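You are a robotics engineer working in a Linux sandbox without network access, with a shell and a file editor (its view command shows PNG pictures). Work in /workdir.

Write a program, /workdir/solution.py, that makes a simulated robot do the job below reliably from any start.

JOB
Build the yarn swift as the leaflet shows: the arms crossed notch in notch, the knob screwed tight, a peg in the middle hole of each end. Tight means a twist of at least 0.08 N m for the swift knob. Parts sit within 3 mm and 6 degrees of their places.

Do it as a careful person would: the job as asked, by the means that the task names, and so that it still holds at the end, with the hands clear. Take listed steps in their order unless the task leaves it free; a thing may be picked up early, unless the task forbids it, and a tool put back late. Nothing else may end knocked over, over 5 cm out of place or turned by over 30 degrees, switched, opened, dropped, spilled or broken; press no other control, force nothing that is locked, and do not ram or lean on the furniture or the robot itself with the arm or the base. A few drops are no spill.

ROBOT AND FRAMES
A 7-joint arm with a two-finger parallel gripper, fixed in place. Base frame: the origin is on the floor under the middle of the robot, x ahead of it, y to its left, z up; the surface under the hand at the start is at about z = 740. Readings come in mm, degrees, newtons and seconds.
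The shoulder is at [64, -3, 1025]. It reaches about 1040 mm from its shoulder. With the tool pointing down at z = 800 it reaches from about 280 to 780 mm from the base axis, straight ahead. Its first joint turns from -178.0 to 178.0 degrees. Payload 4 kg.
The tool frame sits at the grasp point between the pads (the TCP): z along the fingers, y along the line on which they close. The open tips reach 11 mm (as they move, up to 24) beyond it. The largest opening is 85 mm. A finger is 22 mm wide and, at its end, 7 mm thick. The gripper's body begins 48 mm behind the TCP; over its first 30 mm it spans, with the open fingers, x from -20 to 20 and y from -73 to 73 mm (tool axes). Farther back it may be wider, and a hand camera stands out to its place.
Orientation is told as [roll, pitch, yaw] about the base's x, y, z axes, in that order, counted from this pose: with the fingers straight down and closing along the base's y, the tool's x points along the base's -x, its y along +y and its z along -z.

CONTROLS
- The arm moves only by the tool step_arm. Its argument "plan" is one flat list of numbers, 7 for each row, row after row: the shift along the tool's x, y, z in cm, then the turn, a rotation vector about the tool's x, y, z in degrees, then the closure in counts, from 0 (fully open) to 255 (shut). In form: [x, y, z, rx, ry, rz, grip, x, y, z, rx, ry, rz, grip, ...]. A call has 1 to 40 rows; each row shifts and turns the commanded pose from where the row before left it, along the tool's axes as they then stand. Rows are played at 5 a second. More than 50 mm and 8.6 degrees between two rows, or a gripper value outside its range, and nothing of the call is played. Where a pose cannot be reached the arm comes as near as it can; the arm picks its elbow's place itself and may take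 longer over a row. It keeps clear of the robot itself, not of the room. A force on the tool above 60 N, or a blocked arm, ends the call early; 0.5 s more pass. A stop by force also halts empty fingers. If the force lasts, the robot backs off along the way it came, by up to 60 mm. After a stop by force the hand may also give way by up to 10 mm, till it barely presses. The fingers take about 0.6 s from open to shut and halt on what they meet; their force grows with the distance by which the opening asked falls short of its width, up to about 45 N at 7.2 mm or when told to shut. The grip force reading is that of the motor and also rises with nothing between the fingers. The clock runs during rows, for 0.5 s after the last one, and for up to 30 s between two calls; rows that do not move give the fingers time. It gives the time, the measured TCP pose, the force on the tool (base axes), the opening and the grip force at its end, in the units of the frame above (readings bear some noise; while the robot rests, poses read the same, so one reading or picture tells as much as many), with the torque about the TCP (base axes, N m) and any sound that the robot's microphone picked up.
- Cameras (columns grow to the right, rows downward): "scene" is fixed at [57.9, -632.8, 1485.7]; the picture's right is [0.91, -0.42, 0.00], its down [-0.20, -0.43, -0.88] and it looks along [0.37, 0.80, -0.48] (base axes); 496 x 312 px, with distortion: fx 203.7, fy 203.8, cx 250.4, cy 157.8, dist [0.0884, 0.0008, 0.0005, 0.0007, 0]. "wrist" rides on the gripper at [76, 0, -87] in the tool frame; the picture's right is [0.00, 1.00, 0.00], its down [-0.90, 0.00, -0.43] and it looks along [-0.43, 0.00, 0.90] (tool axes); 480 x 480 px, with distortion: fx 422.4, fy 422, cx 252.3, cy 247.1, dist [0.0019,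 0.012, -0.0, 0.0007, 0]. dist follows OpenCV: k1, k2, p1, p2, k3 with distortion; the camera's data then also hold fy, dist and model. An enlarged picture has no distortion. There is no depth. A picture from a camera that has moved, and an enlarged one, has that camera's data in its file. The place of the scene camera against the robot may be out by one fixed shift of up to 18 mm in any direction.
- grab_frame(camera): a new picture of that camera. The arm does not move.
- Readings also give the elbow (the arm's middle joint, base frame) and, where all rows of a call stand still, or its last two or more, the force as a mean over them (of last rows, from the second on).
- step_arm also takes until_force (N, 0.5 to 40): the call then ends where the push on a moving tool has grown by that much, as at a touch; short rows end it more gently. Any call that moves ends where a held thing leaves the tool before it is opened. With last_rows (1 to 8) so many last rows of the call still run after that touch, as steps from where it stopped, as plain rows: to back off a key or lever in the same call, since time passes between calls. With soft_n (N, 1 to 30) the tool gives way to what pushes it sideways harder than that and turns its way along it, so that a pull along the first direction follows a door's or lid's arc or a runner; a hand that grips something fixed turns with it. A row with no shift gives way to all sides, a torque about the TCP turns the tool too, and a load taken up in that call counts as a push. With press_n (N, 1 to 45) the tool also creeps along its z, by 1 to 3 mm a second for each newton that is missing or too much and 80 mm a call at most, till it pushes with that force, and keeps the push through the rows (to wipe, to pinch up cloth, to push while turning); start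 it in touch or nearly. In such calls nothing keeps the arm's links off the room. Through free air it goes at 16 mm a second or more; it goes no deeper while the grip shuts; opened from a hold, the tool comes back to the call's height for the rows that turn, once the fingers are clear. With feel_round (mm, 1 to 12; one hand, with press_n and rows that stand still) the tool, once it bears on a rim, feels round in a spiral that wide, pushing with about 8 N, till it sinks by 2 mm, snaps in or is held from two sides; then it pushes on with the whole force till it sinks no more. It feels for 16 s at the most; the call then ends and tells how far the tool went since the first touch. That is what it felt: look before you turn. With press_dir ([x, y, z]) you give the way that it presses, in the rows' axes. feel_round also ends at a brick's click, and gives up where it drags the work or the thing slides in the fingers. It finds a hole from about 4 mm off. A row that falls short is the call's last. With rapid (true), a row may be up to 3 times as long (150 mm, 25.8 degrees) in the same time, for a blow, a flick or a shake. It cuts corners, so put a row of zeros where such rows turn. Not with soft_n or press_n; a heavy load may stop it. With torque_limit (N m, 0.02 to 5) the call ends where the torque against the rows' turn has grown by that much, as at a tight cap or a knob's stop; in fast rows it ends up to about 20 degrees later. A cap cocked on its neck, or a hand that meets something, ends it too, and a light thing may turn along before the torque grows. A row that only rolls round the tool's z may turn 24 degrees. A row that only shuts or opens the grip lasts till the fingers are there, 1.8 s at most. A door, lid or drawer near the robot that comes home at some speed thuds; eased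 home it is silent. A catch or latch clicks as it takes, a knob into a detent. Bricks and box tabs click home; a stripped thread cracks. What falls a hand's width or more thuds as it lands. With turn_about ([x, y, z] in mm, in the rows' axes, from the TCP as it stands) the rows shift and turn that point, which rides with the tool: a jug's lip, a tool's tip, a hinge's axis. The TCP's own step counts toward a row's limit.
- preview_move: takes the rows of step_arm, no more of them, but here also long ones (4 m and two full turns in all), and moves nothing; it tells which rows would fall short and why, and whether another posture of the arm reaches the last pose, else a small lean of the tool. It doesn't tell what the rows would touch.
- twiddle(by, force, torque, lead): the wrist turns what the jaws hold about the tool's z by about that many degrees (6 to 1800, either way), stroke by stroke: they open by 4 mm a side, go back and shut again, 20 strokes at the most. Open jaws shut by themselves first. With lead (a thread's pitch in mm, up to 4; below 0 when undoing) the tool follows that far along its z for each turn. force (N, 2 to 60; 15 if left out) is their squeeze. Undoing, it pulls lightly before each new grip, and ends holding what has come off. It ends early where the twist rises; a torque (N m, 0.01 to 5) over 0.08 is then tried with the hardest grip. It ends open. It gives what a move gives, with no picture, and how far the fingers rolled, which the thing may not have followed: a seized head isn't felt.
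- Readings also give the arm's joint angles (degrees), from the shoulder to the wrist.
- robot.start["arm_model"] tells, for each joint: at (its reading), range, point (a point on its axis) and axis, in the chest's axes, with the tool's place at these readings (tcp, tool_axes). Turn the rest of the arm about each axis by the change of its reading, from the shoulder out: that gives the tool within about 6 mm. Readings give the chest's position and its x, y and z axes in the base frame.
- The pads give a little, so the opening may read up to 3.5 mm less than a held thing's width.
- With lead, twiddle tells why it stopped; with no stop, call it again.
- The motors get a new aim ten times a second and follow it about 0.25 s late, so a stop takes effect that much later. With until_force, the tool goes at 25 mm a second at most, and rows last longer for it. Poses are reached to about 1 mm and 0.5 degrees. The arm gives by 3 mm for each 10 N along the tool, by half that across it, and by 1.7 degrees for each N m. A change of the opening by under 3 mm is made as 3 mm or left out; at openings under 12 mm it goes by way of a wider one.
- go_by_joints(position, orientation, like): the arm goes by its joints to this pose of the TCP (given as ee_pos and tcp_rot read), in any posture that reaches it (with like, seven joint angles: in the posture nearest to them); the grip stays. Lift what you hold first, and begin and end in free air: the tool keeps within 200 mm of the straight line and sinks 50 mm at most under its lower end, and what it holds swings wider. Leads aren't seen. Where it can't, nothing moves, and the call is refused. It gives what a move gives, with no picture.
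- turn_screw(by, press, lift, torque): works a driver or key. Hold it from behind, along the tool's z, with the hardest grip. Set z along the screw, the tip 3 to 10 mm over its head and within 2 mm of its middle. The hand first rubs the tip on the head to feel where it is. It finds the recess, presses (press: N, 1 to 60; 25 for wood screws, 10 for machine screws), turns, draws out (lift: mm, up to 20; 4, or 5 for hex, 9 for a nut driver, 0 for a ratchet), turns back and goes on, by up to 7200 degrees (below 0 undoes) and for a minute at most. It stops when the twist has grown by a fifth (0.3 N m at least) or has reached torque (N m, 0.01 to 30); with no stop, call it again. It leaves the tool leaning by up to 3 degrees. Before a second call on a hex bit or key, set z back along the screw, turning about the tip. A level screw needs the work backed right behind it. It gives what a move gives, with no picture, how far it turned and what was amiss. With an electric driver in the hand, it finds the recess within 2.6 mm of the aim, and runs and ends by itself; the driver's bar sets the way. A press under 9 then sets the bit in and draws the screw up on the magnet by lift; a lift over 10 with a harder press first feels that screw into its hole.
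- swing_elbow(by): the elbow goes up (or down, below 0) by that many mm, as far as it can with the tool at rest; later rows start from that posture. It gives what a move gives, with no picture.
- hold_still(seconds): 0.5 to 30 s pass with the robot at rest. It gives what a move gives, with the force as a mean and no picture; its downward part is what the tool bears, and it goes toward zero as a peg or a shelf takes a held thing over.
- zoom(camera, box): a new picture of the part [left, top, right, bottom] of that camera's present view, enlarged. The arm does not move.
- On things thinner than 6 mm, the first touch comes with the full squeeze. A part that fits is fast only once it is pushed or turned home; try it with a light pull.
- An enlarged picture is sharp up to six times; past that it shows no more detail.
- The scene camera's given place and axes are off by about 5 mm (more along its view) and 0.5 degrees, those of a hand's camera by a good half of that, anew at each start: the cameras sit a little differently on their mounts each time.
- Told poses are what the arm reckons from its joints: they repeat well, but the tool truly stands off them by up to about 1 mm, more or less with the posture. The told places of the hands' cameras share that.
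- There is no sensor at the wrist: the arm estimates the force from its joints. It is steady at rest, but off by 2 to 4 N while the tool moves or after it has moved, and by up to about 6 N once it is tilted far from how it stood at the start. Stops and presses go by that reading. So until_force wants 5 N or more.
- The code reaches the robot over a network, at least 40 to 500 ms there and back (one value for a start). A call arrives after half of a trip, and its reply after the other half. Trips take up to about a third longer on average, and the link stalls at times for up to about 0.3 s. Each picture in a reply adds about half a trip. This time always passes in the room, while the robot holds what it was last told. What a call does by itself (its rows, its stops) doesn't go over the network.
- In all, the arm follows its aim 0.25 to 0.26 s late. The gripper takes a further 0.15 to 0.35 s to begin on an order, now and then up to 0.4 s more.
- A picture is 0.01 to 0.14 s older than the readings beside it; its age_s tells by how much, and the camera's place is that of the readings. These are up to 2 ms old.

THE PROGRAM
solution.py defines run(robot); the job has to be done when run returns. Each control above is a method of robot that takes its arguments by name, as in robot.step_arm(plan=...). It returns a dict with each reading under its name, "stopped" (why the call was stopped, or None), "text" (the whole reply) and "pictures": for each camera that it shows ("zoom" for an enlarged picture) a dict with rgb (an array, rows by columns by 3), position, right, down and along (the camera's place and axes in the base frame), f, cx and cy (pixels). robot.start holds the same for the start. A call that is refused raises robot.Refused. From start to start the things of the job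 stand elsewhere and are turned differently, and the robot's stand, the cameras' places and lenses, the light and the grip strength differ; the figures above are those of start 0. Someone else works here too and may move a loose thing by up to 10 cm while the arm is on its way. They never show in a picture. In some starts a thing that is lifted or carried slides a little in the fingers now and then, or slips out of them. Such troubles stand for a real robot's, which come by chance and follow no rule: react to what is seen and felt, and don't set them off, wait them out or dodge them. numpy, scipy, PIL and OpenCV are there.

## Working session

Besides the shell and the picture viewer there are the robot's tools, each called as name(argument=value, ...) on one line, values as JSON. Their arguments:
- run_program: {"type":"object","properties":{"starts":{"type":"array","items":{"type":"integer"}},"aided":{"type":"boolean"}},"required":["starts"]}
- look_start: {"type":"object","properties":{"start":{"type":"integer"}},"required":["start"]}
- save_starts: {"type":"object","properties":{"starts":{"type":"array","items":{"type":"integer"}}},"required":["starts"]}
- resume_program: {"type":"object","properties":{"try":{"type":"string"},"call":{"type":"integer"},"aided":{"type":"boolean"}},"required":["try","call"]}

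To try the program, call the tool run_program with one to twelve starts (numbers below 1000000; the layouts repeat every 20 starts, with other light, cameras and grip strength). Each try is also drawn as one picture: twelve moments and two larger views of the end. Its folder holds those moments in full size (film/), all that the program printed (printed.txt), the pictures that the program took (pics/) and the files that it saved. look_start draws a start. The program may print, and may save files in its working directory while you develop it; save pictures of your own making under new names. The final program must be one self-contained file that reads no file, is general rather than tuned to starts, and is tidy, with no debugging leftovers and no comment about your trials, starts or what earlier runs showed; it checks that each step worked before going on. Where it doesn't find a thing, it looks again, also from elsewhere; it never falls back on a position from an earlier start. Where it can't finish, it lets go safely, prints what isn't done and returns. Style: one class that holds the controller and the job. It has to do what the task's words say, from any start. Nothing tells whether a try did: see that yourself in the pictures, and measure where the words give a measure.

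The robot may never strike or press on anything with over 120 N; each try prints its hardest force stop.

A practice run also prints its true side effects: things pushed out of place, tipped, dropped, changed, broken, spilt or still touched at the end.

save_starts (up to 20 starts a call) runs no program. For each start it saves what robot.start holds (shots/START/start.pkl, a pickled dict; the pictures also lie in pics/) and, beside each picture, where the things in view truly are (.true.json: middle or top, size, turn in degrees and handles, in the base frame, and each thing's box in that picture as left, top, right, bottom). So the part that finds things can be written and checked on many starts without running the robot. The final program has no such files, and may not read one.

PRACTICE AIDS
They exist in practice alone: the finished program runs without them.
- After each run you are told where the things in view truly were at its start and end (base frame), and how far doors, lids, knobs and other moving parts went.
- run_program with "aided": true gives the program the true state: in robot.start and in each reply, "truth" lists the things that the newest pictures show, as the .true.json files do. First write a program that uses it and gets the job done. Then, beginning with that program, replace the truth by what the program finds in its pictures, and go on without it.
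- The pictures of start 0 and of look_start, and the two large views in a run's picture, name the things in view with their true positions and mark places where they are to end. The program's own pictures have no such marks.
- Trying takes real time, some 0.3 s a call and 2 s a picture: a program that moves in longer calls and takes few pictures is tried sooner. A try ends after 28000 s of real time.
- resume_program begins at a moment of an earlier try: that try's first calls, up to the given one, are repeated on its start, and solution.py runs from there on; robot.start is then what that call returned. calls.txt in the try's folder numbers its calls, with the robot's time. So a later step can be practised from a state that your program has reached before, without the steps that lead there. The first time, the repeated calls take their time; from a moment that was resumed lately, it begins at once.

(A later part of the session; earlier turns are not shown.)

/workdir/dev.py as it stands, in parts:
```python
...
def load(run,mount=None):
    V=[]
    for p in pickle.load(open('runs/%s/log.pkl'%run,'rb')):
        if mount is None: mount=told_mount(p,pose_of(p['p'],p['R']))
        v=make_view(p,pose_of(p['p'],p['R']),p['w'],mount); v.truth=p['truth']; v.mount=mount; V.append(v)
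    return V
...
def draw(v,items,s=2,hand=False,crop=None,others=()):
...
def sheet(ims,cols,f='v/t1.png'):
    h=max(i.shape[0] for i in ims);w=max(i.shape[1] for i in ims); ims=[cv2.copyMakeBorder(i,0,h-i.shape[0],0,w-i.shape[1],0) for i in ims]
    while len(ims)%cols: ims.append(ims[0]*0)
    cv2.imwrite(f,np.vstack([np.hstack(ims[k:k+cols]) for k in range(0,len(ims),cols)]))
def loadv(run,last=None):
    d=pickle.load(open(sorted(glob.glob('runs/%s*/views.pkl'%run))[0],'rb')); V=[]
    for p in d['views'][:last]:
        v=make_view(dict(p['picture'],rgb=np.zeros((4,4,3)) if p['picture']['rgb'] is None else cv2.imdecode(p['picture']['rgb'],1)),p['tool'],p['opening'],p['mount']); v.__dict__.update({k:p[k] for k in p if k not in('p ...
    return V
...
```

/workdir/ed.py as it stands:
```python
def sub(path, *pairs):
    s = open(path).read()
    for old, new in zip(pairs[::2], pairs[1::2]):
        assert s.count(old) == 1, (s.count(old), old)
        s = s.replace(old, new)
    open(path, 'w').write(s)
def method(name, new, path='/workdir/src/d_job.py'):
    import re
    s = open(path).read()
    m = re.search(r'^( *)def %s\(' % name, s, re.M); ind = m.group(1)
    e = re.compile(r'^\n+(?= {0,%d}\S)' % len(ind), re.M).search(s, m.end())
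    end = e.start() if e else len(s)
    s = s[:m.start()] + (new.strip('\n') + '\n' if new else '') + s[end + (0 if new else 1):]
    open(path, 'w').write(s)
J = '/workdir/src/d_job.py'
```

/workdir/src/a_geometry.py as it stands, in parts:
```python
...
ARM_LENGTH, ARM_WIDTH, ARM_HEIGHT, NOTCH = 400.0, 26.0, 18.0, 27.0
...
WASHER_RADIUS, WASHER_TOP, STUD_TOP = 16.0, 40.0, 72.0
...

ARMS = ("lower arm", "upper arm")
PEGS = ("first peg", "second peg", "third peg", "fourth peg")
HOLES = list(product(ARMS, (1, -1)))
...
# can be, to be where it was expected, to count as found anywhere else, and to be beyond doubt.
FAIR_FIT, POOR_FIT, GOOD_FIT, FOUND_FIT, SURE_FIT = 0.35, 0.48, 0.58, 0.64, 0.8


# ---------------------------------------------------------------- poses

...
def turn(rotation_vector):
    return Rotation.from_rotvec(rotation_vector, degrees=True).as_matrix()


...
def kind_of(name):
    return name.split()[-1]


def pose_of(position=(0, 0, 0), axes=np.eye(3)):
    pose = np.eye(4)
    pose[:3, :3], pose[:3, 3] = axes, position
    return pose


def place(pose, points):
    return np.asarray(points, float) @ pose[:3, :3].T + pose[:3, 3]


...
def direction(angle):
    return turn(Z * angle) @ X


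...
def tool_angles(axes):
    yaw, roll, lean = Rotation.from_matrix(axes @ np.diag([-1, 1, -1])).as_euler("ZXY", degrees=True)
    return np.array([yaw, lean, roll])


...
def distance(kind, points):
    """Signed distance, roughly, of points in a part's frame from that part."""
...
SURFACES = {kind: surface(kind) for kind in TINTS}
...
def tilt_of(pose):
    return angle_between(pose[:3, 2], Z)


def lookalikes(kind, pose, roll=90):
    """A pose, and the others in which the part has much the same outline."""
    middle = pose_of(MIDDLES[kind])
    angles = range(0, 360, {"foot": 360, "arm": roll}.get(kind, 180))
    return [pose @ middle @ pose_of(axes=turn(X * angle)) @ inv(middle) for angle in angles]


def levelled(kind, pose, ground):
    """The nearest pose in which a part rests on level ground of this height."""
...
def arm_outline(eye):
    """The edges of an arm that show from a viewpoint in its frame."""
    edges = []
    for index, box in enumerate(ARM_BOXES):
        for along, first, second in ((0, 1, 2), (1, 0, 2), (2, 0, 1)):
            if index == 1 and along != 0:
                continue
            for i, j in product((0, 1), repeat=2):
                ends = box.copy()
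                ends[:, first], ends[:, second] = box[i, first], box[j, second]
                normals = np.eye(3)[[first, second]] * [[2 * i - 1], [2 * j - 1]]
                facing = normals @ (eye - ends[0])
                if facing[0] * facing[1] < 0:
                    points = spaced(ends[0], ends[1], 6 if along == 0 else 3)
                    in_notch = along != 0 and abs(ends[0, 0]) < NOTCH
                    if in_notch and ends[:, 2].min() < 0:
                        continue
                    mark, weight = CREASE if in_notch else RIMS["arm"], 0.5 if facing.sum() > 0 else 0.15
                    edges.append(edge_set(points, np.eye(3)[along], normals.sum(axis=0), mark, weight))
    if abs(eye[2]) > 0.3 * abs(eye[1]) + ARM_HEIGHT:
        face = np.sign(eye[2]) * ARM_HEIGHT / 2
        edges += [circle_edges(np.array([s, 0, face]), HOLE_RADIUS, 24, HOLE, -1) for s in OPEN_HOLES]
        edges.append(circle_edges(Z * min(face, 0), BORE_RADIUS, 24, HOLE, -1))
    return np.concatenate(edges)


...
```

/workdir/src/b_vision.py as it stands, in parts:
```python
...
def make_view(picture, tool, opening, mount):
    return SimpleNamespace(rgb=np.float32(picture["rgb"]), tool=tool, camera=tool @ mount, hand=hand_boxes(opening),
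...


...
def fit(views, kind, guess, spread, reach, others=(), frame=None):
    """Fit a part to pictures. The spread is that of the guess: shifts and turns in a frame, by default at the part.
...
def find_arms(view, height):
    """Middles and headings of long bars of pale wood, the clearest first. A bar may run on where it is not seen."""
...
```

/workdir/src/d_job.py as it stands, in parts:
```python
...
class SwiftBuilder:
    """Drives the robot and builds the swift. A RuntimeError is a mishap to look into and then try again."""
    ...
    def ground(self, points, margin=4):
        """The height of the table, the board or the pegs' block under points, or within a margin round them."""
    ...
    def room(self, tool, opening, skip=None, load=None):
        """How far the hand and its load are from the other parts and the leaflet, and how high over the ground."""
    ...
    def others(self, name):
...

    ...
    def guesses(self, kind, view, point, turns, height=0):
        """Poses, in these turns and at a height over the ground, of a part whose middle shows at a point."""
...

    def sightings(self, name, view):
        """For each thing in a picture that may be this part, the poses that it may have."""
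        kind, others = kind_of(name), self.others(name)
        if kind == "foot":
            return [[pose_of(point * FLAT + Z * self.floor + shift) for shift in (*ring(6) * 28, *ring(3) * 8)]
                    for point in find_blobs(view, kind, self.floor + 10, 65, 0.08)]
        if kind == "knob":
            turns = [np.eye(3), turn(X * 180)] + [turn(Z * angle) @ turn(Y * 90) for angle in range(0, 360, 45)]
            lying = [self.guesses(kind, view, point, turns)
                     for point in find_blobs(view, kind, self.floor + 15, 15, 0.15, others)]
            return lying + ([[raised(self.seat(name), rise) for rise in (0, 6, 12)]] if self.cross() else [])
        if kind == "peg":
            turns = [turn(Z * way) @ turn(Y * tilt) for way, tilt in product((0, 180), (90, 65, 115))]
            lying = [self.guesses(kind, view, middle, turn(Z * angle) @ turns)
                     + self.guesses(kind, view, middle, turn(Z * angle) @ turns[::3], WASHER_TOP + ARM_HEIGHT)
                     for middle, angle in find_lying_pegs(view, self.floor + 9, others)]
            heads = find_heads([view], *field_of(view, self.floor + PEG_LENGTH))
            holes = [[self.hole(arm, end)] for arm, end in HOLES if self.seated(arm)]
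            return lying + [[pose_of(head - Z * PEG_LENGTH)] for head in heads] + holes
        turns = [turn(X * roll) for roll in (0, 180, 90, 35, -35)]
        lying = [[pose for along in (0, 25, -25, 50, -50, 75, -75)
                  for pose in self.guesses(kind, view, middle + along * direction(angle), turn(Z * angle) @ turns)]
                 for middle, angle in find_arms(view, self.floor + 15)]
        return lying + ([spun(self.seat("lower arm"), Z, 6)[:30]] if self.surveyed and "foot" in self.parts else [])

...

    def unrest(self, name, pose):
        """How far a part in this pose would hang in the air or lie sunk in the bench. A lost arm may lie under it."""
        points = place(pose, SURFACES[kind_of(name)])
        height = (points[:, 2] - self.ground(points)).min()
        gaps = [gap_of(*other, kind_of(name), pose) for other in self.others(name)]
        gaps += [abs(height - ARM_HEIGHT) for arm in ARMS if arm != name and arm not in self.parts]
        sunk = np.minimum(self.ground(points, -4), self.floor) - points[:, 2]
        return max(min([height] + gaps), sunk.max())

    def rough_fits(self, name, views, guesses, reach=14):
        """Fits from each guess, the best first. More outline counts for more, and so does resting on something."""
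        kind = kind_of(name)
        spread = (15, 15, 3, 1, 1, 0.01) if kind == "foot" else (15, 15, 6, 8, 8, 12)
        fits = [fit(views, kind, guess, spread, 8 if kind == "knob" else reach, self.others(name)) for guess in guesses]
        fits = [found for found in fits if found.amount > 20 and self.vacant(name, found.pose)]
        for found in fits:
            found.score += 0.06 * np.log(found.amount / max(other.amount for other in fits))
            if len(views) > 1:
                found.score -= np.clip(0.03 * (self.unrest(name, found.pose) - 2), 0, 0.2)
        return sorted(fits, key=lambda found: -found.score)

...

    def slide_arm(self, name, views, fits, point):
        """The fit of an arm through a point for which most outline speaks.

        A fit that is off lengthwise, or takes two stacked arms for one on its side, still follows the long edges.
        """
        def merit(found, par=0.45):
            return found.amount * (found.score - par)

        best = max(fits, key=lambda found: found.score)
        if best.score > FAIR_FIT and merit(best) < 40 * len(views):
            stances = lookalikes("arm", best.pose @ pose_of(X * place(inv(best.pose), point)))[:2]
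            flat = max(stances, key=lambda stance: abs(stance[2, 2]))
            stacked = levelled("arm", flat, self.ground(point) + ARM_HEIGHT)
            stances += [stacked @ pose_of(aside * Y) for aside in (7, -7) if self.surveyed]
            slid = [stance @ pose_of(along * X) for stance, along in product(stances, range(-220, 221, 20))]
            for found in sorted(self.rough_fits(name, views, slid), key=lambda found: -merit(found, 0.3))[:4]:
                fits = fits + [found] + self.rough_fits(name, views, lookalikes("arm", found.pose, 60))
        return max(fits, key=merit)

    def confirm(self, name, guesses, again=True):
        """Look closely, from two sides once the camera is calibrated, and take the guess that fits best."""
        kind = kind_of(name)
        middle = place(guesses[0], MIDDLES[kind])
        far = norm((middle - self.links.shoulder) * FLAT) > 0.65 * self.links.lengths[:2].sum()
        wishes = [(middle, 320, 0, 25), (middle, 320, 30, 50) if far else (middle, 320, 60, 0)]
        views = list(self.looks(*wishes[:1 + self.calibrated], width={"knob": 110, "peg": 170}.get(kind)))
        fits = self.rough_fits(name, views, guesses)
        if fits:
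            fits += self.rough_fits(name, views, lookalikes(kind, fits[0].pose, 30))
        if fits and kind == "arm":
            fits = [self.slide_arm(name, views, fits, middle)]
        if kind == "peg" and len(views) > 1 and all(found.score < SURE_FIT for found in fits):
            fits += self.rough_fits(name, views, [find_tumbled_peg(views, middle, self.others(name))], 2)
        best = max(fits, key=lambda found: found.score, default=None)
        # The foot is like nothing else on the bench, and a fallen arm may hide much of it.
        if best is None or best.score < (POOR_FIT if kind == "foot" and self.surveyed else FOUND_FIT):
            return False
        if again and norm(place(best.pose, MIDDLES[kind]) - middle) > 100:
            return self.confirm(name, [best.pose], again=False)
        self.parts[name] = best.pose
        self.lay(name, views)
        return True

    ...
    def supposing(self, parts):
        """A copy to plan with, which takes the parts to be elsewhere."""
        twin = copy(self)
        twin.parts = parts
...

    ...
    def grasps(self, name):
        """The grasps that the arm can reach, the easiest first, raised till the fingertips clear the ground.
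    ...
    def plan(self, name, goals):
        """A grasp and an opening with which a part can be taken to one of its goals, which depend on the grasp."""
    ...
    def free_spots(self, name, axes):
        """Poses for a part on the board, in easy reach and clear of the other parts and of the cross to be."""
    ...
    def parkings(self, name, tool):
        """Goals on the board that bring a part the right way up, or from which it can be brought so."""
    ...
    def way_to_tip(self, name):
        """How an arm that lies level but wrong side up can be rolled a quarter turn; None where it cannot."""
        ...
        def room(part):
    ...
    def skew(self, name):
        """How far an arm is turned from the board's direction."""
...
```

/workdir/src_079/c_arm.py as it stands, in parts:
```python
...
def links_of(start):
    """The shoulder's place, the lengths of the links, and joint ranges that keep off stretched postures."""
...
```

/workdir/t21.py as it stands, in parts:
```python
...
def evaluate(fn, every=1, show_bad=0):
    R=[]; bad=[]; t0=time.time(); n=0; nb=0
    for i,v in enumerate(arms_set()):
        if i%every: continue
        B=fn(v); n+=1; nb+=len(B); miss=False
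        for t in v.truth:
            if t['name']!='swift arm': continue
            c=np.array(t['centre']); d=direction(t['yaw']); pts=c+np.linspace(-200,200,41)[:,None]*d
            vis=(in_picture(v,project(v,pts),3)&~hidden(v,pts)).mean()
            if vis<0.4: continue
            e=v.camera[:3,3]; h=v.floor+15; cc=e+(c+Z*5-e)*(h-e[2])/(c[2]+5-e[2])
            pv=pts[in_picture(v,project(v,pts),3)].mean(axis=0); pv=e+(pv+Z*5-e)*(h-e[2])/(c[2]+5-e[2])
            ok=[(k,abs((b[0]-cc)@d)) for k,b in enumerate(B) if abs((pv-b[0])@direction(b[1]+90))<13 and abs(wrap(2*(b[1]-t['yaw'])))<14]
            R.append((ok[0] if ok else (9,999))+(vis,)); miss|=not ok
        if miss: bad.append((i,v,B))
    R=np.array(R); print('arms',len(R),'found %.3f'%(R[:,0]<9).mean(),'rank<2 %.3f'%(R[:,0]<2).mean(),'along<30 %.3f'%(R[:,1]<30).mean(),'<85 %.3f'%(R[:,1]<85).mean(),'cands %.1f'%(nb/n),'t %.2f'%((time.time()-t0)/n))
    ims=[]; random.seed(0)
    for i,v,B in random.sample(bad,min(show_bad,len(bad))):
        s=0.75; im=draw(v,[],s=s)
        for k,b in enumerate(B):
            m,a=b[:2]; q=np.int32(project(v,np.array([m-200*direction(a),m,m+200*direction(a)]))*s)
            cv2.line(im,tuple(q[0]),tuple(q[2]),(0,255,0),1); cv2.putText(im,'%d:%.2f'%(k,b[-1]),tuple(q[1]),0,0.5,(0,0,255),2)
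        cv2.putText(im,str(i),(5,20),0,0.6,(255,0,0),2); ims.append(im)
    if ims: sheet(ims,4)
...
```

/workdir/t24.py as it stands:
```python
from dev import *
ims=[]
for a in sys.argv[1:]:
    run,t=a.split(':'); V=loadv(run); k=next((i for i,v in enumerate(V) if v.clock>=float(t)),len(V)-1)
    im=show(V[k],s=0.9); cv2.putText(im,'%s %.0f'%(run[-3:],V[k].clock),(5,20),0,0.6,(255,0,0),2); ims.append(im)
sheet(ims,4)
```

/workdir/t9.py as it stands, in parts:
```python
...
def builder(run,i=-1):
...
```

```bash
cd /workdir; cat > t25.py <<'E'
from t9 import *
b=builder(sys.argv[1],int(sys.argv[2]) if len(sys.argv)>2 else -1); n='lower arm'
for k in b.parts: print(k,(inv(b.board)@b.parts[k])[:3,3],(inv(b.board)@b.parts[k])[:3,2])
t0=time.time()
G=b.grasps(n); print(len(G))
for g in G[:8]:
    l=inv(b.board)@g; print(l[:3,3],tool_angles(l[:3,:3]),[np.round(b.room(g,o),1) for o in (48,31,26)],len(b.parkings(n,g)))
print(b.way_to_tip(n), time.time()-t0)
level = turn(Z * -b.skew(n)) @ levelled('arm', b.parts[n], 0)[:3, :3]
for s in b.free_spots(n,level)+b.free_spots(n,turn(Z*180)@level): print((inv(b.board)@s)[:3,3],(inv(b.board)@s)[:3,2], b.supposing({**b.parts, n: s}).way_to_tip(n))
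print(b.plan('upper arm',b.parkings) is not None, b.block)
E
python t25.py 081_start6; python t24.py 081_start6:180 081_start301:175 081_start301:180 081_start301:215 081_start305:260 081_start305:500 081_start317:500 081_start317:860
```

```text
foot [-0.3 -0.3 -0. ] [ 0. -0.  1.]
upper arm [   0. -113.    9.] [-0. -0. -1.]
first peg [-304.9  -65.5    0.9] [0. 0. 1.]
second peg [-245.   -65.5    1. ] [0. 0. 1.]
third peg [-244.9    4.5    0.9] [0. 0. 1.]
fourth peg [-304.9    4.5    0.9] [0. 0. 1.]
knob [233.7 -97.3  -0. ] [0. 0. 1.]Traceback (most recent call last):
  File "/workdir/t25.py", line 5, in <module>
    G=b.grasps(n); print(len(G))
  File "<string>", line 1329, in grasps
KeyError: 'lower arm'
```

View /workdir/v/t1.png

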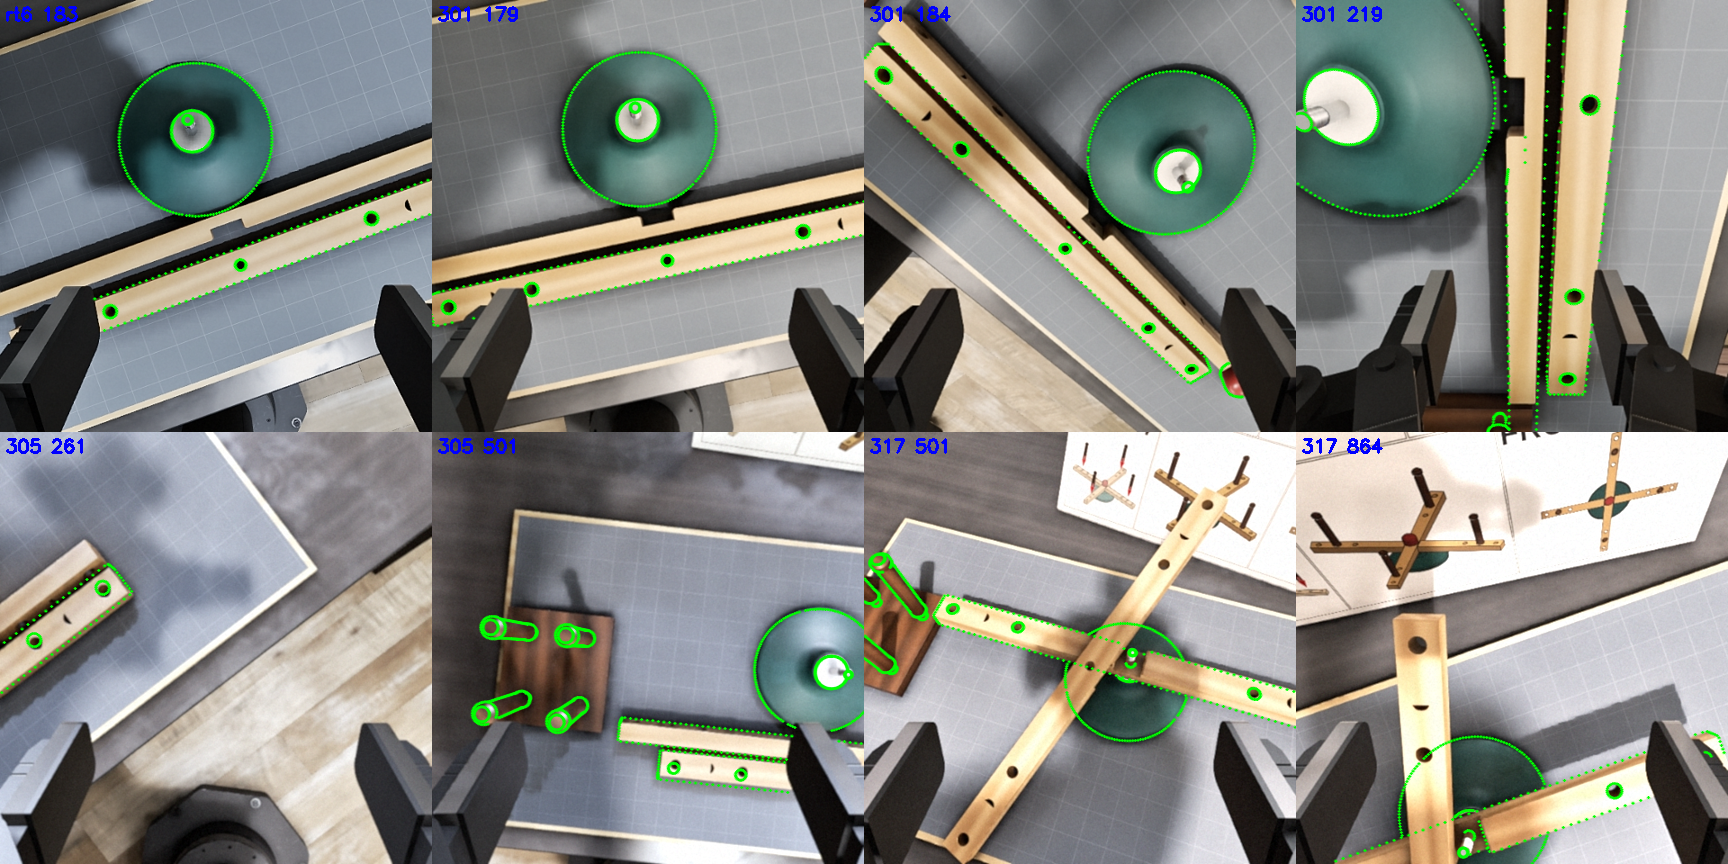

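```bash
cd /workdir; cat > mkpairs.py <<'E'
from dev import *
import re
S=[]
for f in sorted(glob.glob('runs/079*/log.txt')+glob.glob('runs/08*/log.txt')):
    run=f.split('/')[1]; L=[l.split() for l in open(f)]
    d=pickle.load(open(f.replace('log.txt','views.pkl'),'rb')); keep=[]
    for i,l in enumerate(L):
        if l[1:2]==['confirm'] and l[3]=='arm':
            ids=[]
            for m in L[i+1:i+8]:
                if m[1]=='LOOK': ids.append(int(m[2]))
                elif m[1] in('rough','=','confirm'): break
            if len(ids)==2:
                P=[d['views'][k] for k in ids]; p=P[0]
                cam=p['tool']@p['mount']; T=[t for q in P for t in q['truth'] if t['name']=='swift arm' and all(norm(q[:3,3]-t['centre'])>8 for n,q in p['parts'].items() if n in ARMS)]
                def off(t):
                    pts=np.array(t['centre'])+np.linspace(-200,200,41)[:,None]*direction(t['yaw']); return norm(place(inv(cam),pts)[:,:2],axis=1).min()
                T=[t for t in T if off(t)<45]
                key=(tuple(T[0]['centre']) if T else None)
                if sum(k==key for k in keep)>=(4 if T else 3): continue
                keep.append(key); S.append(dict(run=run,name=l[2]+' arm',views=P,truth=T,model=d['model'],chest=d['chest']))
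print(len(S),sum(bool(s['truth']) for s in S))
pickle.dump(S,open('pairs.pkl','wb'))
E
python mkpairs.py
cat > t26.py <<'E'
from t9 import *
def pairs():
    for s in pickle.load(open('pairs.pkl','rb')):
        v=s['views'][0]
        b=SwiftBuilder.__new__(SwiftBuilder); b.links=links_of({'arm_model':s['model'],'chest position':s['chest']})
        b.__dict__.update({k:v[k] for k in 'held in_hand mount floor board block tight tool opening'.split()}); b.parts=dict(v['parts']); b.aim=b.tool; b.calibrated=True; b.surveyed=b.block is not None; b.handled=None
        V=[make_view(dict(p['picture'],rgb=cv2.imdecode(p['picture']['rgb'],1)),p['tool'],p['opening'],p['mount']) for p in s['views']]
        yield s,b,V
if __name__=='__main__':
    part=int(sys.argv[1]); only=eval(sys.argv[2]) if len(sys.argv)>2 else None
    for i,(s,b,V) in enumerate(pairs()):
        if i%2!=part or only and i not in only: continue
        t0=time.time(); name=s['name']; b.looks=lambda *a,**k: V
        groups=[b.rough_fits(name,V[:1],g) for g in b.sightings(name,V[0])]
        res=None; first=0
        for fits in sorted(filter(None,groups),key=lambda f:-f[0].score):
            first=first or fits[0].score
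            if fits[0].score>FAIR_FIT and b.confirm(name,[f.pose for f in fits[:10]],again=False): res=b.parts[name]; break
        T=s['truth']; txt='--'
        if res is not None:
            f=fit(V,'arm',res,np.full(6,.1),1,b.others(name))
            A=[t for p in s['views'] for t in p['truth'] if t['name']=='swift arm']; t=min(A,key=lambda t:norm(res[:3,3]-t['centre']))
            e=norm(res[:3,3]-t['centre']); txt='%s e %.1f tilt %.0f sc %.2f n %.0f'%('ok' if e<3.5 and abs(tilt_of(res)-t['tilt'])<6 else 'WRONG',e,tilt_of(res),f.score,f.amount)
        elif T: txt='MISS'
        print(i,s['run'][-3:],'z%.0f t%d'%(T[0]['centre'][2]-749,T[0]['tilt']) if T else 'none','%.2f'%first,txt,'%.0fs'%(time.time()-t0),flush=True)
E
export OMP_NUM_THREADS=1 OPENBLAS_NUM_THREADS=1; (timeout 560 python t26.py 0 > /tmp/a0 & timeout 560 python t26.py 1 > /tmp/a1; wait); sort -n /tmp/a0 /tmp/a1 > /tmp/old; wc -l /tmp/old; grep -c " ok " /tmp/old; grep -vE " ok |none .* -- " /tmp/old
```

```text
0 /tmp/old
0Traceback (most recent call last):
  File "/workdir/mkpairs.py", line 11, in <module>
    if m[1]=='LOOK': ids.append(int(m[2]))
       ~^^^
IndexError: list index out of range
Traceback (most recent call last):
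  File "/workdir/t26.py", line 11, in <module>
    for i,(s,b,V) in enumerate(pairs()):
                     ~~~~~~~~~^^^^^^^^^
  File "/workdir/t26.py", line 3, in pairs
    for s in pickle.load(open('pairs.pkl','rb')):
                         ~~~~^^^^^^^^^^^^^^^^^^
FileNotFoundError: [Errno 2] No such file or directory: 'pairs.pkl'
Traceback (most recent call last):
  File "/workdir/t26.py", line 11, in <module>
    for i,(s,b,V) in enumerate(pairs()):
                     ~~~~~~~~~^^^^^^^^^
  File "/workdir/t26.py", line 3, in pairs
    for s in pickle.load(open('pairs.pkl','rb')):
                         ~~~~^^^^^^^^^^^^^^^^^^
FileNotFoundError: [Errno 2] No such file or directory: 'pairs.pkl'
```

```bash
cd /workdir; sed -i "s/L=\[l.split() for l in open(f)\]/L=[l.split() for l in open(f) if len(l.split())>1]/" mkpairs.py; python mkpairs.py
cat > pt.sh <<'E'
export OMP_NUM_THREADS=1 OPENBLAS_NUM_THREADS=1; o=$1; shift; (timeout 560 python t26.py 0 $1 > /tmp/a0 & timeout 560 python t26.py 1 $1 > /tmp/a1; wait); sort -n /tmp/a0 /tmp/a1 > /tmp/$o; wc -l /tmp/$o; grep -c " ok " /tmp/$o; grep -vE " ok |none .* -- " /tmp/$o
E
bash pt.sh old
```

```text
79 61
49 /tmp/old
29
5 301 z9 t180 0.90 WRONG e 1.2 tilt 172 sc 0.92 n 200 36s
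10 305 z9 t0 0.93 WRONG e 2.0 tilt 180 sc 0.96 n 149 18s
12 305 z13 t90 0.84 MISS 61s
14 305 z13 t90 0.85 MISS 43s
16 305 z13 t90 0.84 MISS 43s
17 305 z13 t90 0.84 MISS 35s
19 305 z13 t90 0.83 MISS 67s
28 310 none 0.93 WRONG e 1.4 tilt 170 sc 0.97 n 91 31s
43 301 z13 t90 0.89 WRONG e 26.1 tilt 89 sc 0.81 n 109 35s
44 301 z13 t90 0.89 WRONG e 38.8 tilt 90 sc 0.79 n 108 34s
45 301 z13 t90 0.90 WRONG e 90.7 tilt 90 sc 0.81 n 89 37s
```

```bash
cd /workdir; pgrep -af t26 | head -3; diff -rq src src_079; cat > /tmp/e.py <<'E'
from ed import *
method('slide_arm','''
    def search_arm(self, name, views, fits):
        """Improve on the fits of an arm, by rolling it, sliding it lengthwise and moving it along the line of sight.

        A fit that is wrong in these ways still follows some long edges, so it is the amount borne out that counts.
        """
        def merit(found, par=0.3):
            return found.amount * (found.score - par)

        def rolls(pose):
            return lookalikes("arm", pose, 30)

        def slides(pose):
            return [pose @ pose_of(along * X) for along in range(-160, 161, 20)]

        def layers(pose):
            turns = [levelled("arm", rolled, 0)[:3, :3] for rolled in lookalikes("arm", pose)]
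            return [guess for height in ARM_LAYERS for guess in self.guesses("arm", views[0], pose[:3, 3], turns, height)]

        for vary in (rolls, layers, slides, layers, rolls):
            best = max(fits, key=merit)
            if best.score < FAIR_FIT or vary is not rolls and merit(best, SURE_FIT) > 10 * len(views):
                continue
            fits = fits + self.rough_fits(name, views, vary(best.pose))
        return max(fits, key=lambda found: merit(found, POOR_FIT))
''')
sub(J,'''        fits = self.rough_fits(name, views, guesses)
        if fits:
            fits += self.rough_fits(name, views, lookalikes(kind, fits[0].pose, 30))
        if fits and kind == "arm":
            fits = [self.slide_arm(name, views, fits, middle)]
''','''        fits = self.rough_fits(name, views, guesses)
        if fits and kind == "arm":
            fits = [self.search_arm(name, views, fits)]
        elif fits:
            fits += self.rough_fits(name, views, lookalikes(kind, fits[0].pose))
''','''        turns = [turn(X * roll) for roll in (0, 180, 90, 35, -35)]
        lying = [[pose for along in (0, 25, -25, 50, -50, 75, -75)
                  for pose in self.guesses(kind, view, middle + along * direction(angle), turn(Z * angle) @ turns)]
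''','''        turns, heights = [turn(X * roll) for roll in (0, 180, 90, 270)], ARM_LAYERS[::3 if self.surveyed else 4]
        lying = [[pose for along, height in product((0, 25, -25), heights) for pose in
                  self.guesses(kind, view, middle + along * direction(angle), turn(Z * angle) @ turns, height)]
''')
sub('/workdir/src/a_geometry.py','''ARMS = ("lower arm", "upper arm")
''','''# An arm may lie on the ground, on the other arm, on the foot, or on the arm that sits there.
ARM_LAYERS = (0.0, ARM_HEIGHT, WASHER_TOP, WASHER_TOP + ARM_HEIGHT)

ARMS = ("lower arm", "upper arm")
''')
E
PYTHONPATH=. python /tmp/e.py; bash pt.sh new
```

```text
Files src/a_geometry.py and src_079/a_geometry.py differ
Files src/b_vision.py and src_079/b_vision.py differ
Files src/d_job.py and src_079/d_job.py differ
67 /tmp/new
37
2 301 z9 t180 0.94 WRONG e 2.1 tilt 166 sc 0.91 n 157 17s
5 301 z9 t180 0.85 WRONG e 1.2 tilt 172 sc 0.92 n 200 20s
12 305 z13 t90 0.87 WRONG e 35.8 tilt 81 sc 0.79 n 66 34s
13 305 z13 t90 0.61 MISS 31s
14 305 z13 t90 0.87 WRONG e 11.8 tilt 89 sc 0.95 n 51 34s
16 305 z13 t90 0.86 WRONG e 36.1 tilt 101 sc 0.78 n 65 30s
17 305 z13 t90 0.89 WRONG e 71.1 tilt 92 sc 0.77 n 52 35s
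25 310 z22 t10 0.89 WRONG e 24.1 tilt 89 sc 0.84 n 62 19s
36 317 z9 t180 0.82 WRONG e 19.7 tilt 90 sc 0.89 n 65 18s
37 317 z24 t10 0.87 WRONG e 18.7 tilt 89 sc 0.92 n 56 19s
38 317 z23 t10 0.82 WRONG e 35.2 tilt 77 sc 0.78 n 72 22s
43 301 z13 t90 0.89 WRONG e 25.7 tilt 90 sc 0.86 n 103 25s
44 301 z13 t90 0.89 WRONG e 30.0 tilt 90 sc 0.84 n 108 23s
45 301 z13 t90 0.90 WRONG e 28.2 tilt 89 sc 0.85 n 108 22s
46 301 z13 t90 0.89 WRONG e 31.8 tilt 89 sc 0.84 n 109 23s
56 305 z13 t90 0.87 WRONG e 51.2 tilt 93 sc 0.49 n 144 22s
67 317 z9 t0 0.88 WRONG e 17.3 tilt 90 sc 0.93 n 62 22s
```

```bash
cd /workdir; cat > t27.py <<'E'
from t26 import *
import dev
only=eval(sys.argv[1]); ims=[]
for i,(s,b,V) in enumerate(pairs()):
    if i not in only: continue
    t=s['truth'][0]; name=s['name']
    G=[pose_of(t['centre'],turn(Z*t['yaw'])@turn(X*sg*t['tilt'])) for sg in (1,-1)]
    F=b.rough_fits(name,V,G,4)
    print(i,'floor %.1f'%b.floor,[('%.2f %.0f e%.1f unrest %.1f'%(f.score,f.amount,norm(f.pose[:3,3]-t['centre']),b.unrest(name,f.pose))) for f in F], list(b.parts))
    if F and len(ims)<8: ims+=[dev.draw(v,[('arm',F[0].pose)],s=0.9,others=b.others(name)) for v in V]
dev.sheet(ims,4)
E
python t27.py "[14,25,37,44,2,12,36,38,56,67]"
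```

```text
2 floor 747.9 ['0.84 175 e1.5 unrest 0.9', '0.84 175 e1.5 unrest 0.9'] ['foot', 'upper arm', 'first peg', 'second peg', 'third peg', 'fourth peg', 'knob']
12 floor 747.1 ['0.62 201 e1.0 unrest 0.2', '0.60 200 e1.3 unrest 0.6'] ['foot', 'upper arm', 'first peg', 'second peg', 'third peg', 'knob']
14 floor 747.1 ['0.62 202 e1.5 unrest 1.1', '0.60 173 e1.2 unrest 1.1'] ['foot', 'upper arm', 'first peg', 'second peg', 'third peg', 'knob']
25 floor 749.3 ['0.74 223 e0.3 unrest -2.2', '0.74 223 e0.3 unrest -1.8'] ['foot', 'upper arm', 'first peg', 'second peg', 'third peg', 'fourth peg', 'knob']
36 floor 749.7 ['0.87 297 e0.5 unrest 0.6', '0.87 297 e0.5 unrest 0.6'] ['foot', 'first peg', 'second peg', 'third peg', 'fourth peg', 'knob', 'upper arm']
37 floor 749.7 ['0.88 272 e1.6 unrest -3.2', '0.88 272 e1.5 unrest -4.3'] ['foot', 'first peg', 'second peg', 'third peg', 'fourth peg', 'knob', 'upper arm']
38 floor 749.7 ['0.88 270 e1.6 unrest -2.5', '0.88 270 e1.5 unrest -3.1'] ['foot', 'first peg', 'second peg', 'third peg', 'fourth peg', 'knob', 'upper arm']
44 floor 748.1 ['0.65 116 e0.7 unrest 0.3', '0.62 121 e0.6 unrest 0.0'] ['foot', 'upper arm', 'first peg', 'second peg', 'third peg', 'fourth peg', 'knob']
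56 floor 747.6 ['0.88 83 e2.6 unrest 2.3', '0.83 77 e1.9 unrest 2.4'] ['foot', 'upper arm', 'first peg', 'second peg', 'third peg', 'fourth peg', 'knob']
67 floor 749.1 ['0.86 288 e0.5 unrest 0.7', '0.86 288 e0.5 unrest 0.7'] ['foot', 'upper arm', 'first peg', 'second peg', 'third peg', 'fourth peg', 'knob']
```

View /workdir/v/t1.png

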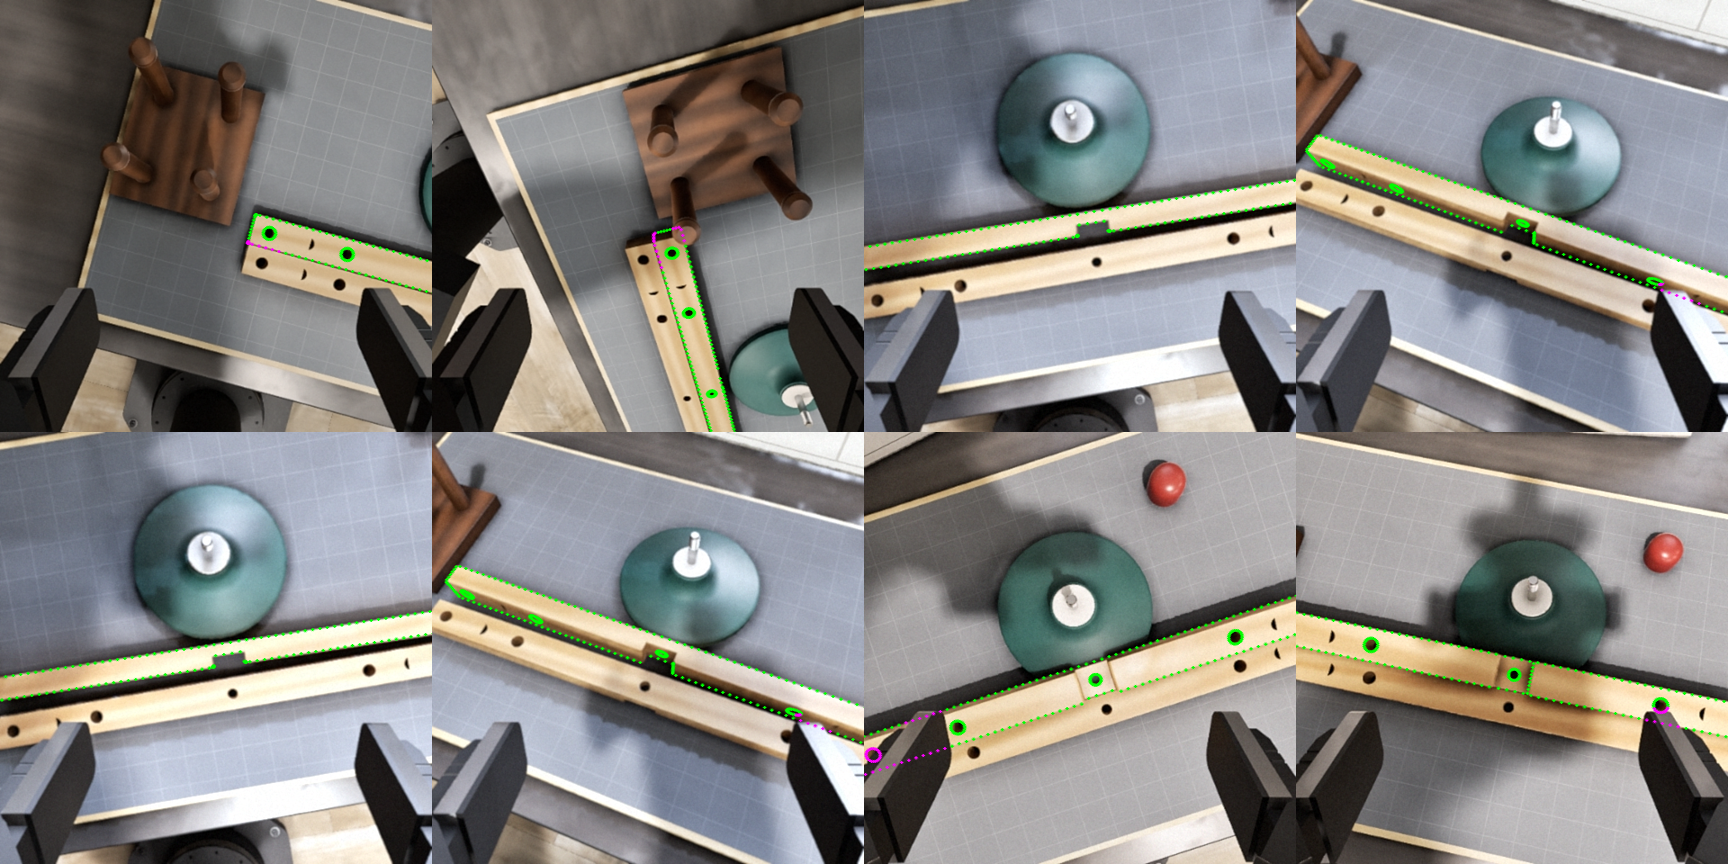

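```bash
cd /workdir; cat > t28.py <<'E'
from t26 import *
import dev
only=eval(sys.argv[1]); ims=[]
for i,(s,b,V) in enumerate(pairs()):
    if i not in only: continue
    name=s['name']; b.looks=lambda *a,**k: V; others=b.others(name)
    groups=[b.rough_fits(name,V[:1],g) for g in b.sightings(name,V[0])]
    print(i,[[ '%.2f/%.0f/t%.0f'%(f.score,f.amount,tilt_of(f.pose)) for f in g[:3]] for g in groups])
    for fits in sorted(filter(None,groups),key=lambda f:-f[0].score):
        if fits[0].score>FAIR_FIT and b.confirm(name,[f.pose for f in fits[:10]],again=False):
            p=b.parts[name]; print((inv(b.board)@p)[:3,3],b.unrest(name,p)); ims+=[dev.draw(v,[('arm',p)],s=0.75,others=others) for v in V]; break
dev.sheet(ims,4)
E
python t28.py "[67,36,25,44]"
```

```text
25 [['0.89/27/t95', '0.89/27/t95', '0.88/27/t96'], ['0.44/97/t174', '0.30/104/t11', '0.22/30/t90'], ['0.50/60/t3', '0.50/60/t177', '0.23/86/t2'], ['0.29/99/t2', '0.27/84/t4', '0.24/100/t0']]
[  6.62 -85.63  31.82] -0.2018433385253413
36 [['0.82/33/t87', '0.82/33/t87', '0.77/36/t93'], ['0.58/114/t178', '0.57/38/t89', '0.56/47/t89'], ['0.34/61/t1', '0.34/61/t179', '0.33/63/t2'], ['0.33/91/t7', '0.29/36/t1', '0.29/31/t1']]
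[ 27.87 -86.52  23.61] -7.456667242518158
44 [['0.84/30/t84', '0.78/34/t84', '0.77/31/t96'], ['0.89/46/t94', '0.87/42/t86', '0.87/66/t88'], ['0.61/51/t3', '0.61/51/t177', '0.30/76/t179'], ['0.22/71/t5', '0.22/84/t1', '0.22/130/t1']]
[-25.18 -81.49  30.63] 0.8615790697696184
67 [['0.88/32/t87', '0.81/35/t93', '0.80/36/t87'], ['0.81/35/t79', '0.78/35/t79', '0.53/126/t177'], ['0.44/62/t3', '0.43/62/t177', '0.38/62/t2'], ['0.26/106/t8', '0.24/97/t8', '0.24/96/t9']]
[   6.92 -112.86   25.19] -6.9643512415114195
```

View /workdir/v/t1.png

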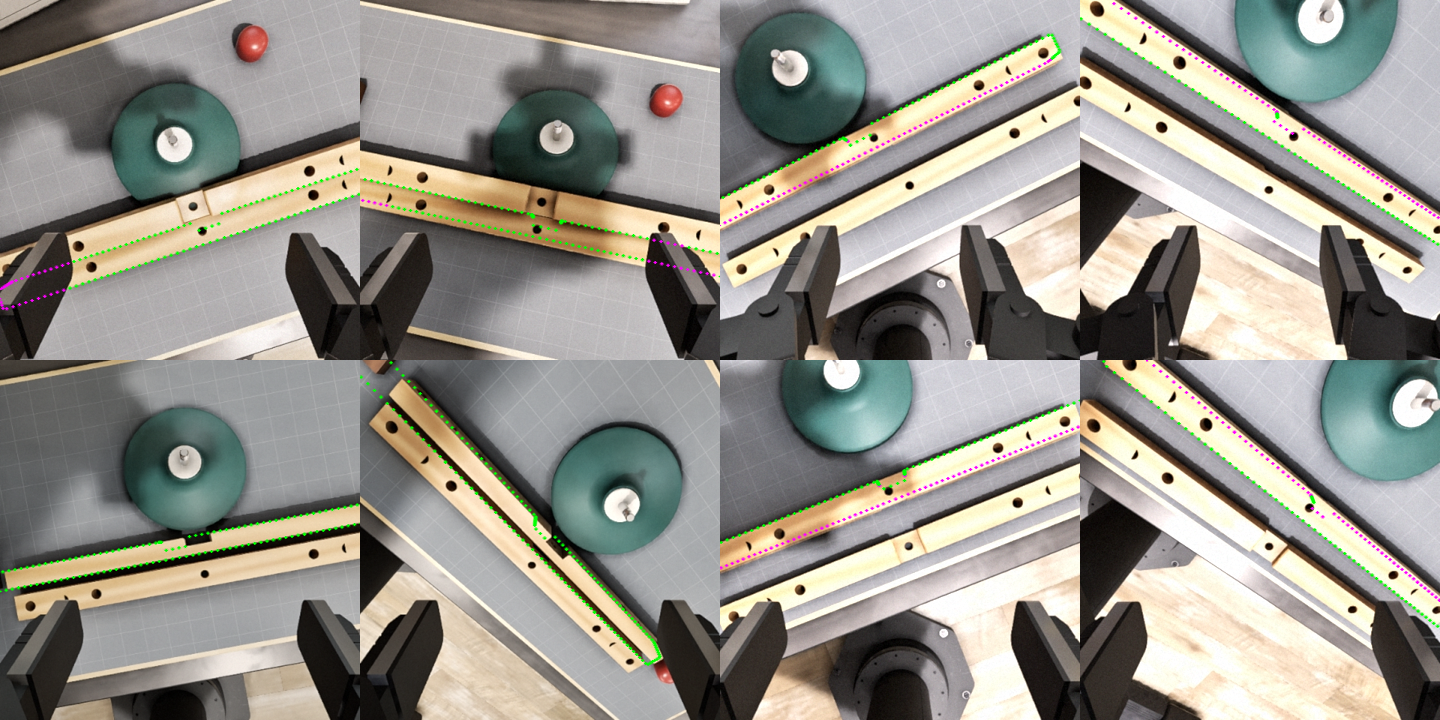

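```bash
cd /workdir; cat > /tmp/e.py <<'E'
from ed import *
method('unrest','''
    def unrest(self, name, pose):
        """How far a part in this pose would hang in the air or lie sunk in the bench.

        An arm needs something under each of its halves, or under its middle. A lost arm may be what lies there.
        """
        def drop(points):
            height = (points[:, 2] - self.ground(points)).min()
            gaps = [distance(kind, place(inv(other), points - 4 * Z)).min() + 4 for kind, other in self.others(name)]
            lost = [abs(height - ARM_HEIGHT) for arm in ARMS if arm != name and arm not in self.parts]
            return min([height] + gaps + lost)

        local = SURFACES[kind_of(name)]
        points = place(pose, local)
        halves = [points[side * local[:, 0] > -NOTCH] for side in (1, -1)]
        sunk = np.minimum(self.ground(points, -4), self.floor) - points[:, 2]
        return max(*map(drop, halves), sunk.max())
''')
sub(J,'''            found.score += 0.06 * np.log(found.amount / max(other.amount for other in fits))
''','''            found.score += 0.06 * np.log(found.amount / max(other.amount for other in fits))
            if kind == "arm":
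                found.score *= min(1, found.amount / (ARM_OUTLINE * len(views)))
''')
A='/workdir/src/a_geometry.py'
sub(A,'0.3 * abs(eye[1]) + ARM_HEIGHT','0.6 * abs(eye[1]) + ARM_HEIGHT',
'''0.35, 0.48, 0.58, 0.64, 0.8
''','''0.35, 0.48, 0.58, 0.64, 0.8
# The amount of outline that both long edges of an arm give in a picture; one edge alone may be that of its neighbour.
ARM_OUTLINE = 52.0
''')
E
PYTHONPATH=. python /tmp/e.py; bash pt.sh new "[2,5,10,12,13,14,16,17,19,25,28,36,37,38,43,44,45,46,56,67,68,69,70,71,72,73,74,75,76,77,78]"; cat /tmp/new | grep " ok "
```

```text
31 /tmp/new
21
2 301 z9 t180 0.94 WRONG e 2.1 tilt 166 sc 0.91 n 157 17s
5 301 z9 t180 0.83 WRONG e 1.2 tilt 172 sc 0.92 n 200 21s
13 305 z13 t90 0.57 MISS 21s
25 310 z22 t10 0.50 MISS 23s
43 301 z13 t90 0.88 WRONG e 16.8 tilt 90 sc 0.85 n 110 21s
44 301 z13 t90 0.87 WRONG e 35.5 tilt 89 sc 0.86 n 104 21s
45 301 z13 t90 0.86 WRONG e 39.1 tilt 89 sc 0.85 n 105 20s
46 301 z13 t90 0.86 WRONG e 38.1 tilt 89 sc 0.84 n 107 20s
56 305 z13 t90 0.51 MISS 11s
10 305 z9 t0 0.95 ok e 2.0 tilt 0 sc 0.96 n 149 6s
12 305 z13 t90 0.87 ok e 2.5 tilt 90 sc 0.78 n 113 18s
14 305 z13 t90 0.84 ok e 2.6 tilt 90 sc 0.71 n 112 18s
16 305 z13 t90 0.85 ok e 2.3 tilt 90 sc 0.69 n 112 20s
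17 305 z13 t90 0.82 ok e 2.7 tilt 92 sc 0.92 n 88 18s
19 305 z13 t90 0.87 ok e 1.7 tilt 91 sc 0.90 n 105 19s
28 310 none 0.93 ok e 1.9 tilt 8 sc 0.97 n 91 16s
36 317 z9 t180 0.58 ok e 0.8 tilt 180 sc 0.86 n 296 21s
37 317 z24 t10 0.60 ok e 1.6 tilt 11 sc 0.88 n 272 12s
38 317 z23 t10 0.59 ok e 1.6 tilt 10 sc 0.88 n 270 17s
67 317 z9 t0 0.56 ok e 0.4 tilt 0 sc 0.86 n 288 21s
68 317 z9 t0 0.57 ok e 1.4 tilt 0 sc 0.88 n 291 21s
69 317 z9 t0 0.52 ok e 1.2 tilt 0 sc 0.85 n 257 23s
70 317 z9 t0 0.52 ok e 1.1 tilt 0 sc 0.82 n 271 19s
71 317 none 0.55 ok e 1.3 tilt 164 sc 0.90 n 180 21s
73 317 z63 t164 0.54 ok e 2.0 tilt 164 sc 0.86 n 335 20s
74 317 z63 t164 0.53 ok e 1.6 tilt 164 sc 0.87 n 242 19s
75 317 none 0.95 ok e 1.5 tilt 164 sc 0.92 n 213 12s
76 317 z63 t164 0.56 ok e 1.4 tilt 164 sc 0.88 n 250 18s
77 317 z63 t164 0.58 ok e 1.0 tilt 164 sc 0.88 n 228 18s
78 rt6 z13 t90 0.90 ok e 2.4 tilt 90 sc 0.93 n 110 16s
```

```bash
cd /workdir; cat > /tmp/e.py <<'E'
from ed import *
sub(J,'np.clip(0.03 * (self.unrest(name, found.pose) - 2), 0, 0.2)','np.clip(0.03 * (self.unrest(name, found.pose) - 2), 0, 0.4 if kind == "arm" else 0.2)')
E
PYTHONPATH=. python /tmp/e.py; cat > t29.py <<'E'
from t26 import *
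only=eval(sys.argv[1])
for i,(s,b,V) in enumerate(pairs()):
    if i not in only: continue
    name=s['name']; b.looks=lambda *a,**k: V; t=s['truth'][0]; c=np.array(t['centre']); R=turn(Z*t['yaw'])
    print(i,'bars',[((m-c)@R).round() for m,a in find_arms(V[0],b.floor+15)])
    groups=[b.rough_fits(name,V[:1],g) for g in b.sightings(name,V[0])]
    rf=b.rough_fits
    def r(*a):
        F=rf(*a); F2=sorted(F,key=lambda f:-f.amount*(f.score-.3))
        print('   ',len(a[2]),['%.2f/%.0f/t%.0f %s'%(f.score,f.amount,tilt_of(f.pose),((f.pose[:3,3]-c)@R).round()) for f in F2[:2]]); return F
    b.rough_fits=r
    for fits in sorted(filter(None,groups),key=lambda f:-f[0].score):
        print(' group %.2f'%fits[0].score)
        if fits[0].score>FAIR_FIT and b.confirm(name,[f.pose for f in fits[:10]],again=False): break
E
python t29.py "[25,44]" & python t29.py "[13,56]" > /tmp/b; wait; cat /tmp/b
```

```text
25 bars [array([ 67., -26.,  -7.]), array([76.,  0., -7.]), array([-198.,   12.,   -7.])]
 group 0.50
    10 ['0.50/126/t173 [-226.   28.    2.]', '0.50/126/t7 [-226.   28.    2.]']
    12 ['0.53/126/t8 [-226.   28.    3.]', '0.53/126/t172 [-226.   28.    3.]']
    16 ['0.49/137/t176 [-226.   27.    2.]', '0.49/137/t4 [-226.   27.    2.]']
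    17 ['0.50/126/t8 [-226.   28.    3.]', '0.52/83/t9 [-294.   46.    4.]']
    16 ['0.49/137/t176 [-226.   27.    2.]', '0.49/137/t4 [-226.   27.    2.]']
    12 ['0.52/126/t172 [-226.   28.    3.]', '0.52/126/t8 [-226.   28.    3.]']
 group 0.46
    10 ['-0.14/58/t96 [ 47. -18.  51.]', '-0.12/61/t96 [ 82. -18.  50.]']
 group 0.44
    10 ['-0.06/66/t90 [94.  0. -8.]', '-0.22/63/t86 [81. -0. 48.]']
 group 0.29
44 bars [array([ -6., -34.,   1.]), array([-7., -2.,  1.]), array([-258.,  -78.,    1.])]
 group 0.87
    10 ['0.48/116/t89 [-7. -1. 17.]', '0.40/94/t88 [ 9. -1. 17.]']
    12 ['0.42/116/t89 [-7. -1. 17.]', '0.37/77/t125 [-0. -6.  5.]']
    16 ['0.42/115/t92 [-0. -1.  8.]', '0.41/117/t89 [-9. -1. 17.]']
    17 ['0.53/105/t89 [-31.  -1.  16.]', '0.51/105/t89 [-43.  -1.  16.]']
    16 ['0.44/109/t89 [-31.  -1.   8.]', '0.42/108/t90 [-27.  -1.  17.]']
    12 ['0.32/83/t64 [-31.  -5.  12.]', '0.31/88/t92 [-22.  -1.  16.]']
 group 0.60
    10 ['-0.25/30/t4 [-296.  -85.   -5.]', '-0.25/30/t176 [-296.  -85.   -5.]']
 group 0.52
    10 ['-0.17/76/t84 [ -6. -26.  57.]', '-0.17/76/t84 [-47. -26.  57.]']
 group 0.22
13 bars [array([ -5., -31.,   0.]), array([-127.,    2.,    0.]), array([  42., -117.,    0.])]
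 group 0.57
    10 ['0.47/96/t89 [-159.    0.    1.]', '0.33/62/t86 [-101.   -0.   -1.]']
    12 ['0.46/96/t89 [-159.    0.    1.]', '0.34/79/t88 [-159.    1.    0.]']
    16 ['0.46/98/t89 [-159.    0.    1.]', '0.33/78/t88 [-159.    1.    0.]']
    17 ['0.53/101/t88 [-178.    0.    1.]', '0.51/96/t89 [-159.    0.    1.]']
    16 ['0.48/101/t88 [-178.    0.    1.]', '0.30/73/t87 [-173.    1.    0.]']
    12 ['0.32/73/t86 [-174.    0.   -0.]', '0.30/73/t87 [-173.    1.    0.]']
 group 0.36
    10 ['-0.16/42/t89 [-12. -26.  62.]', '-0.16/42/t91 [-12. -26.  62.]']
 group 0.36
    10 ['0.24/141/t7 [ 8. 66. 33.]', '0.21/145/t1 [-2. 85. 34.]']
 group 0.20
56 bars [array([ 88., -29.,   1.]), array([-0., -1.,  1.]), array([ 187., -131.,    1.])]
 group 0.51
    10 ['0.32/84/t87 [-38.  -2.   4.]', '0.29/79/t91 [25. -3.  8.]']
 group 0.45
    10 ['0.06/63/t98 [ 51. -20.  52.]', '0.05/62/t98 [ 50. -20.  52.]']
 group 0.25
 group 0.21
```

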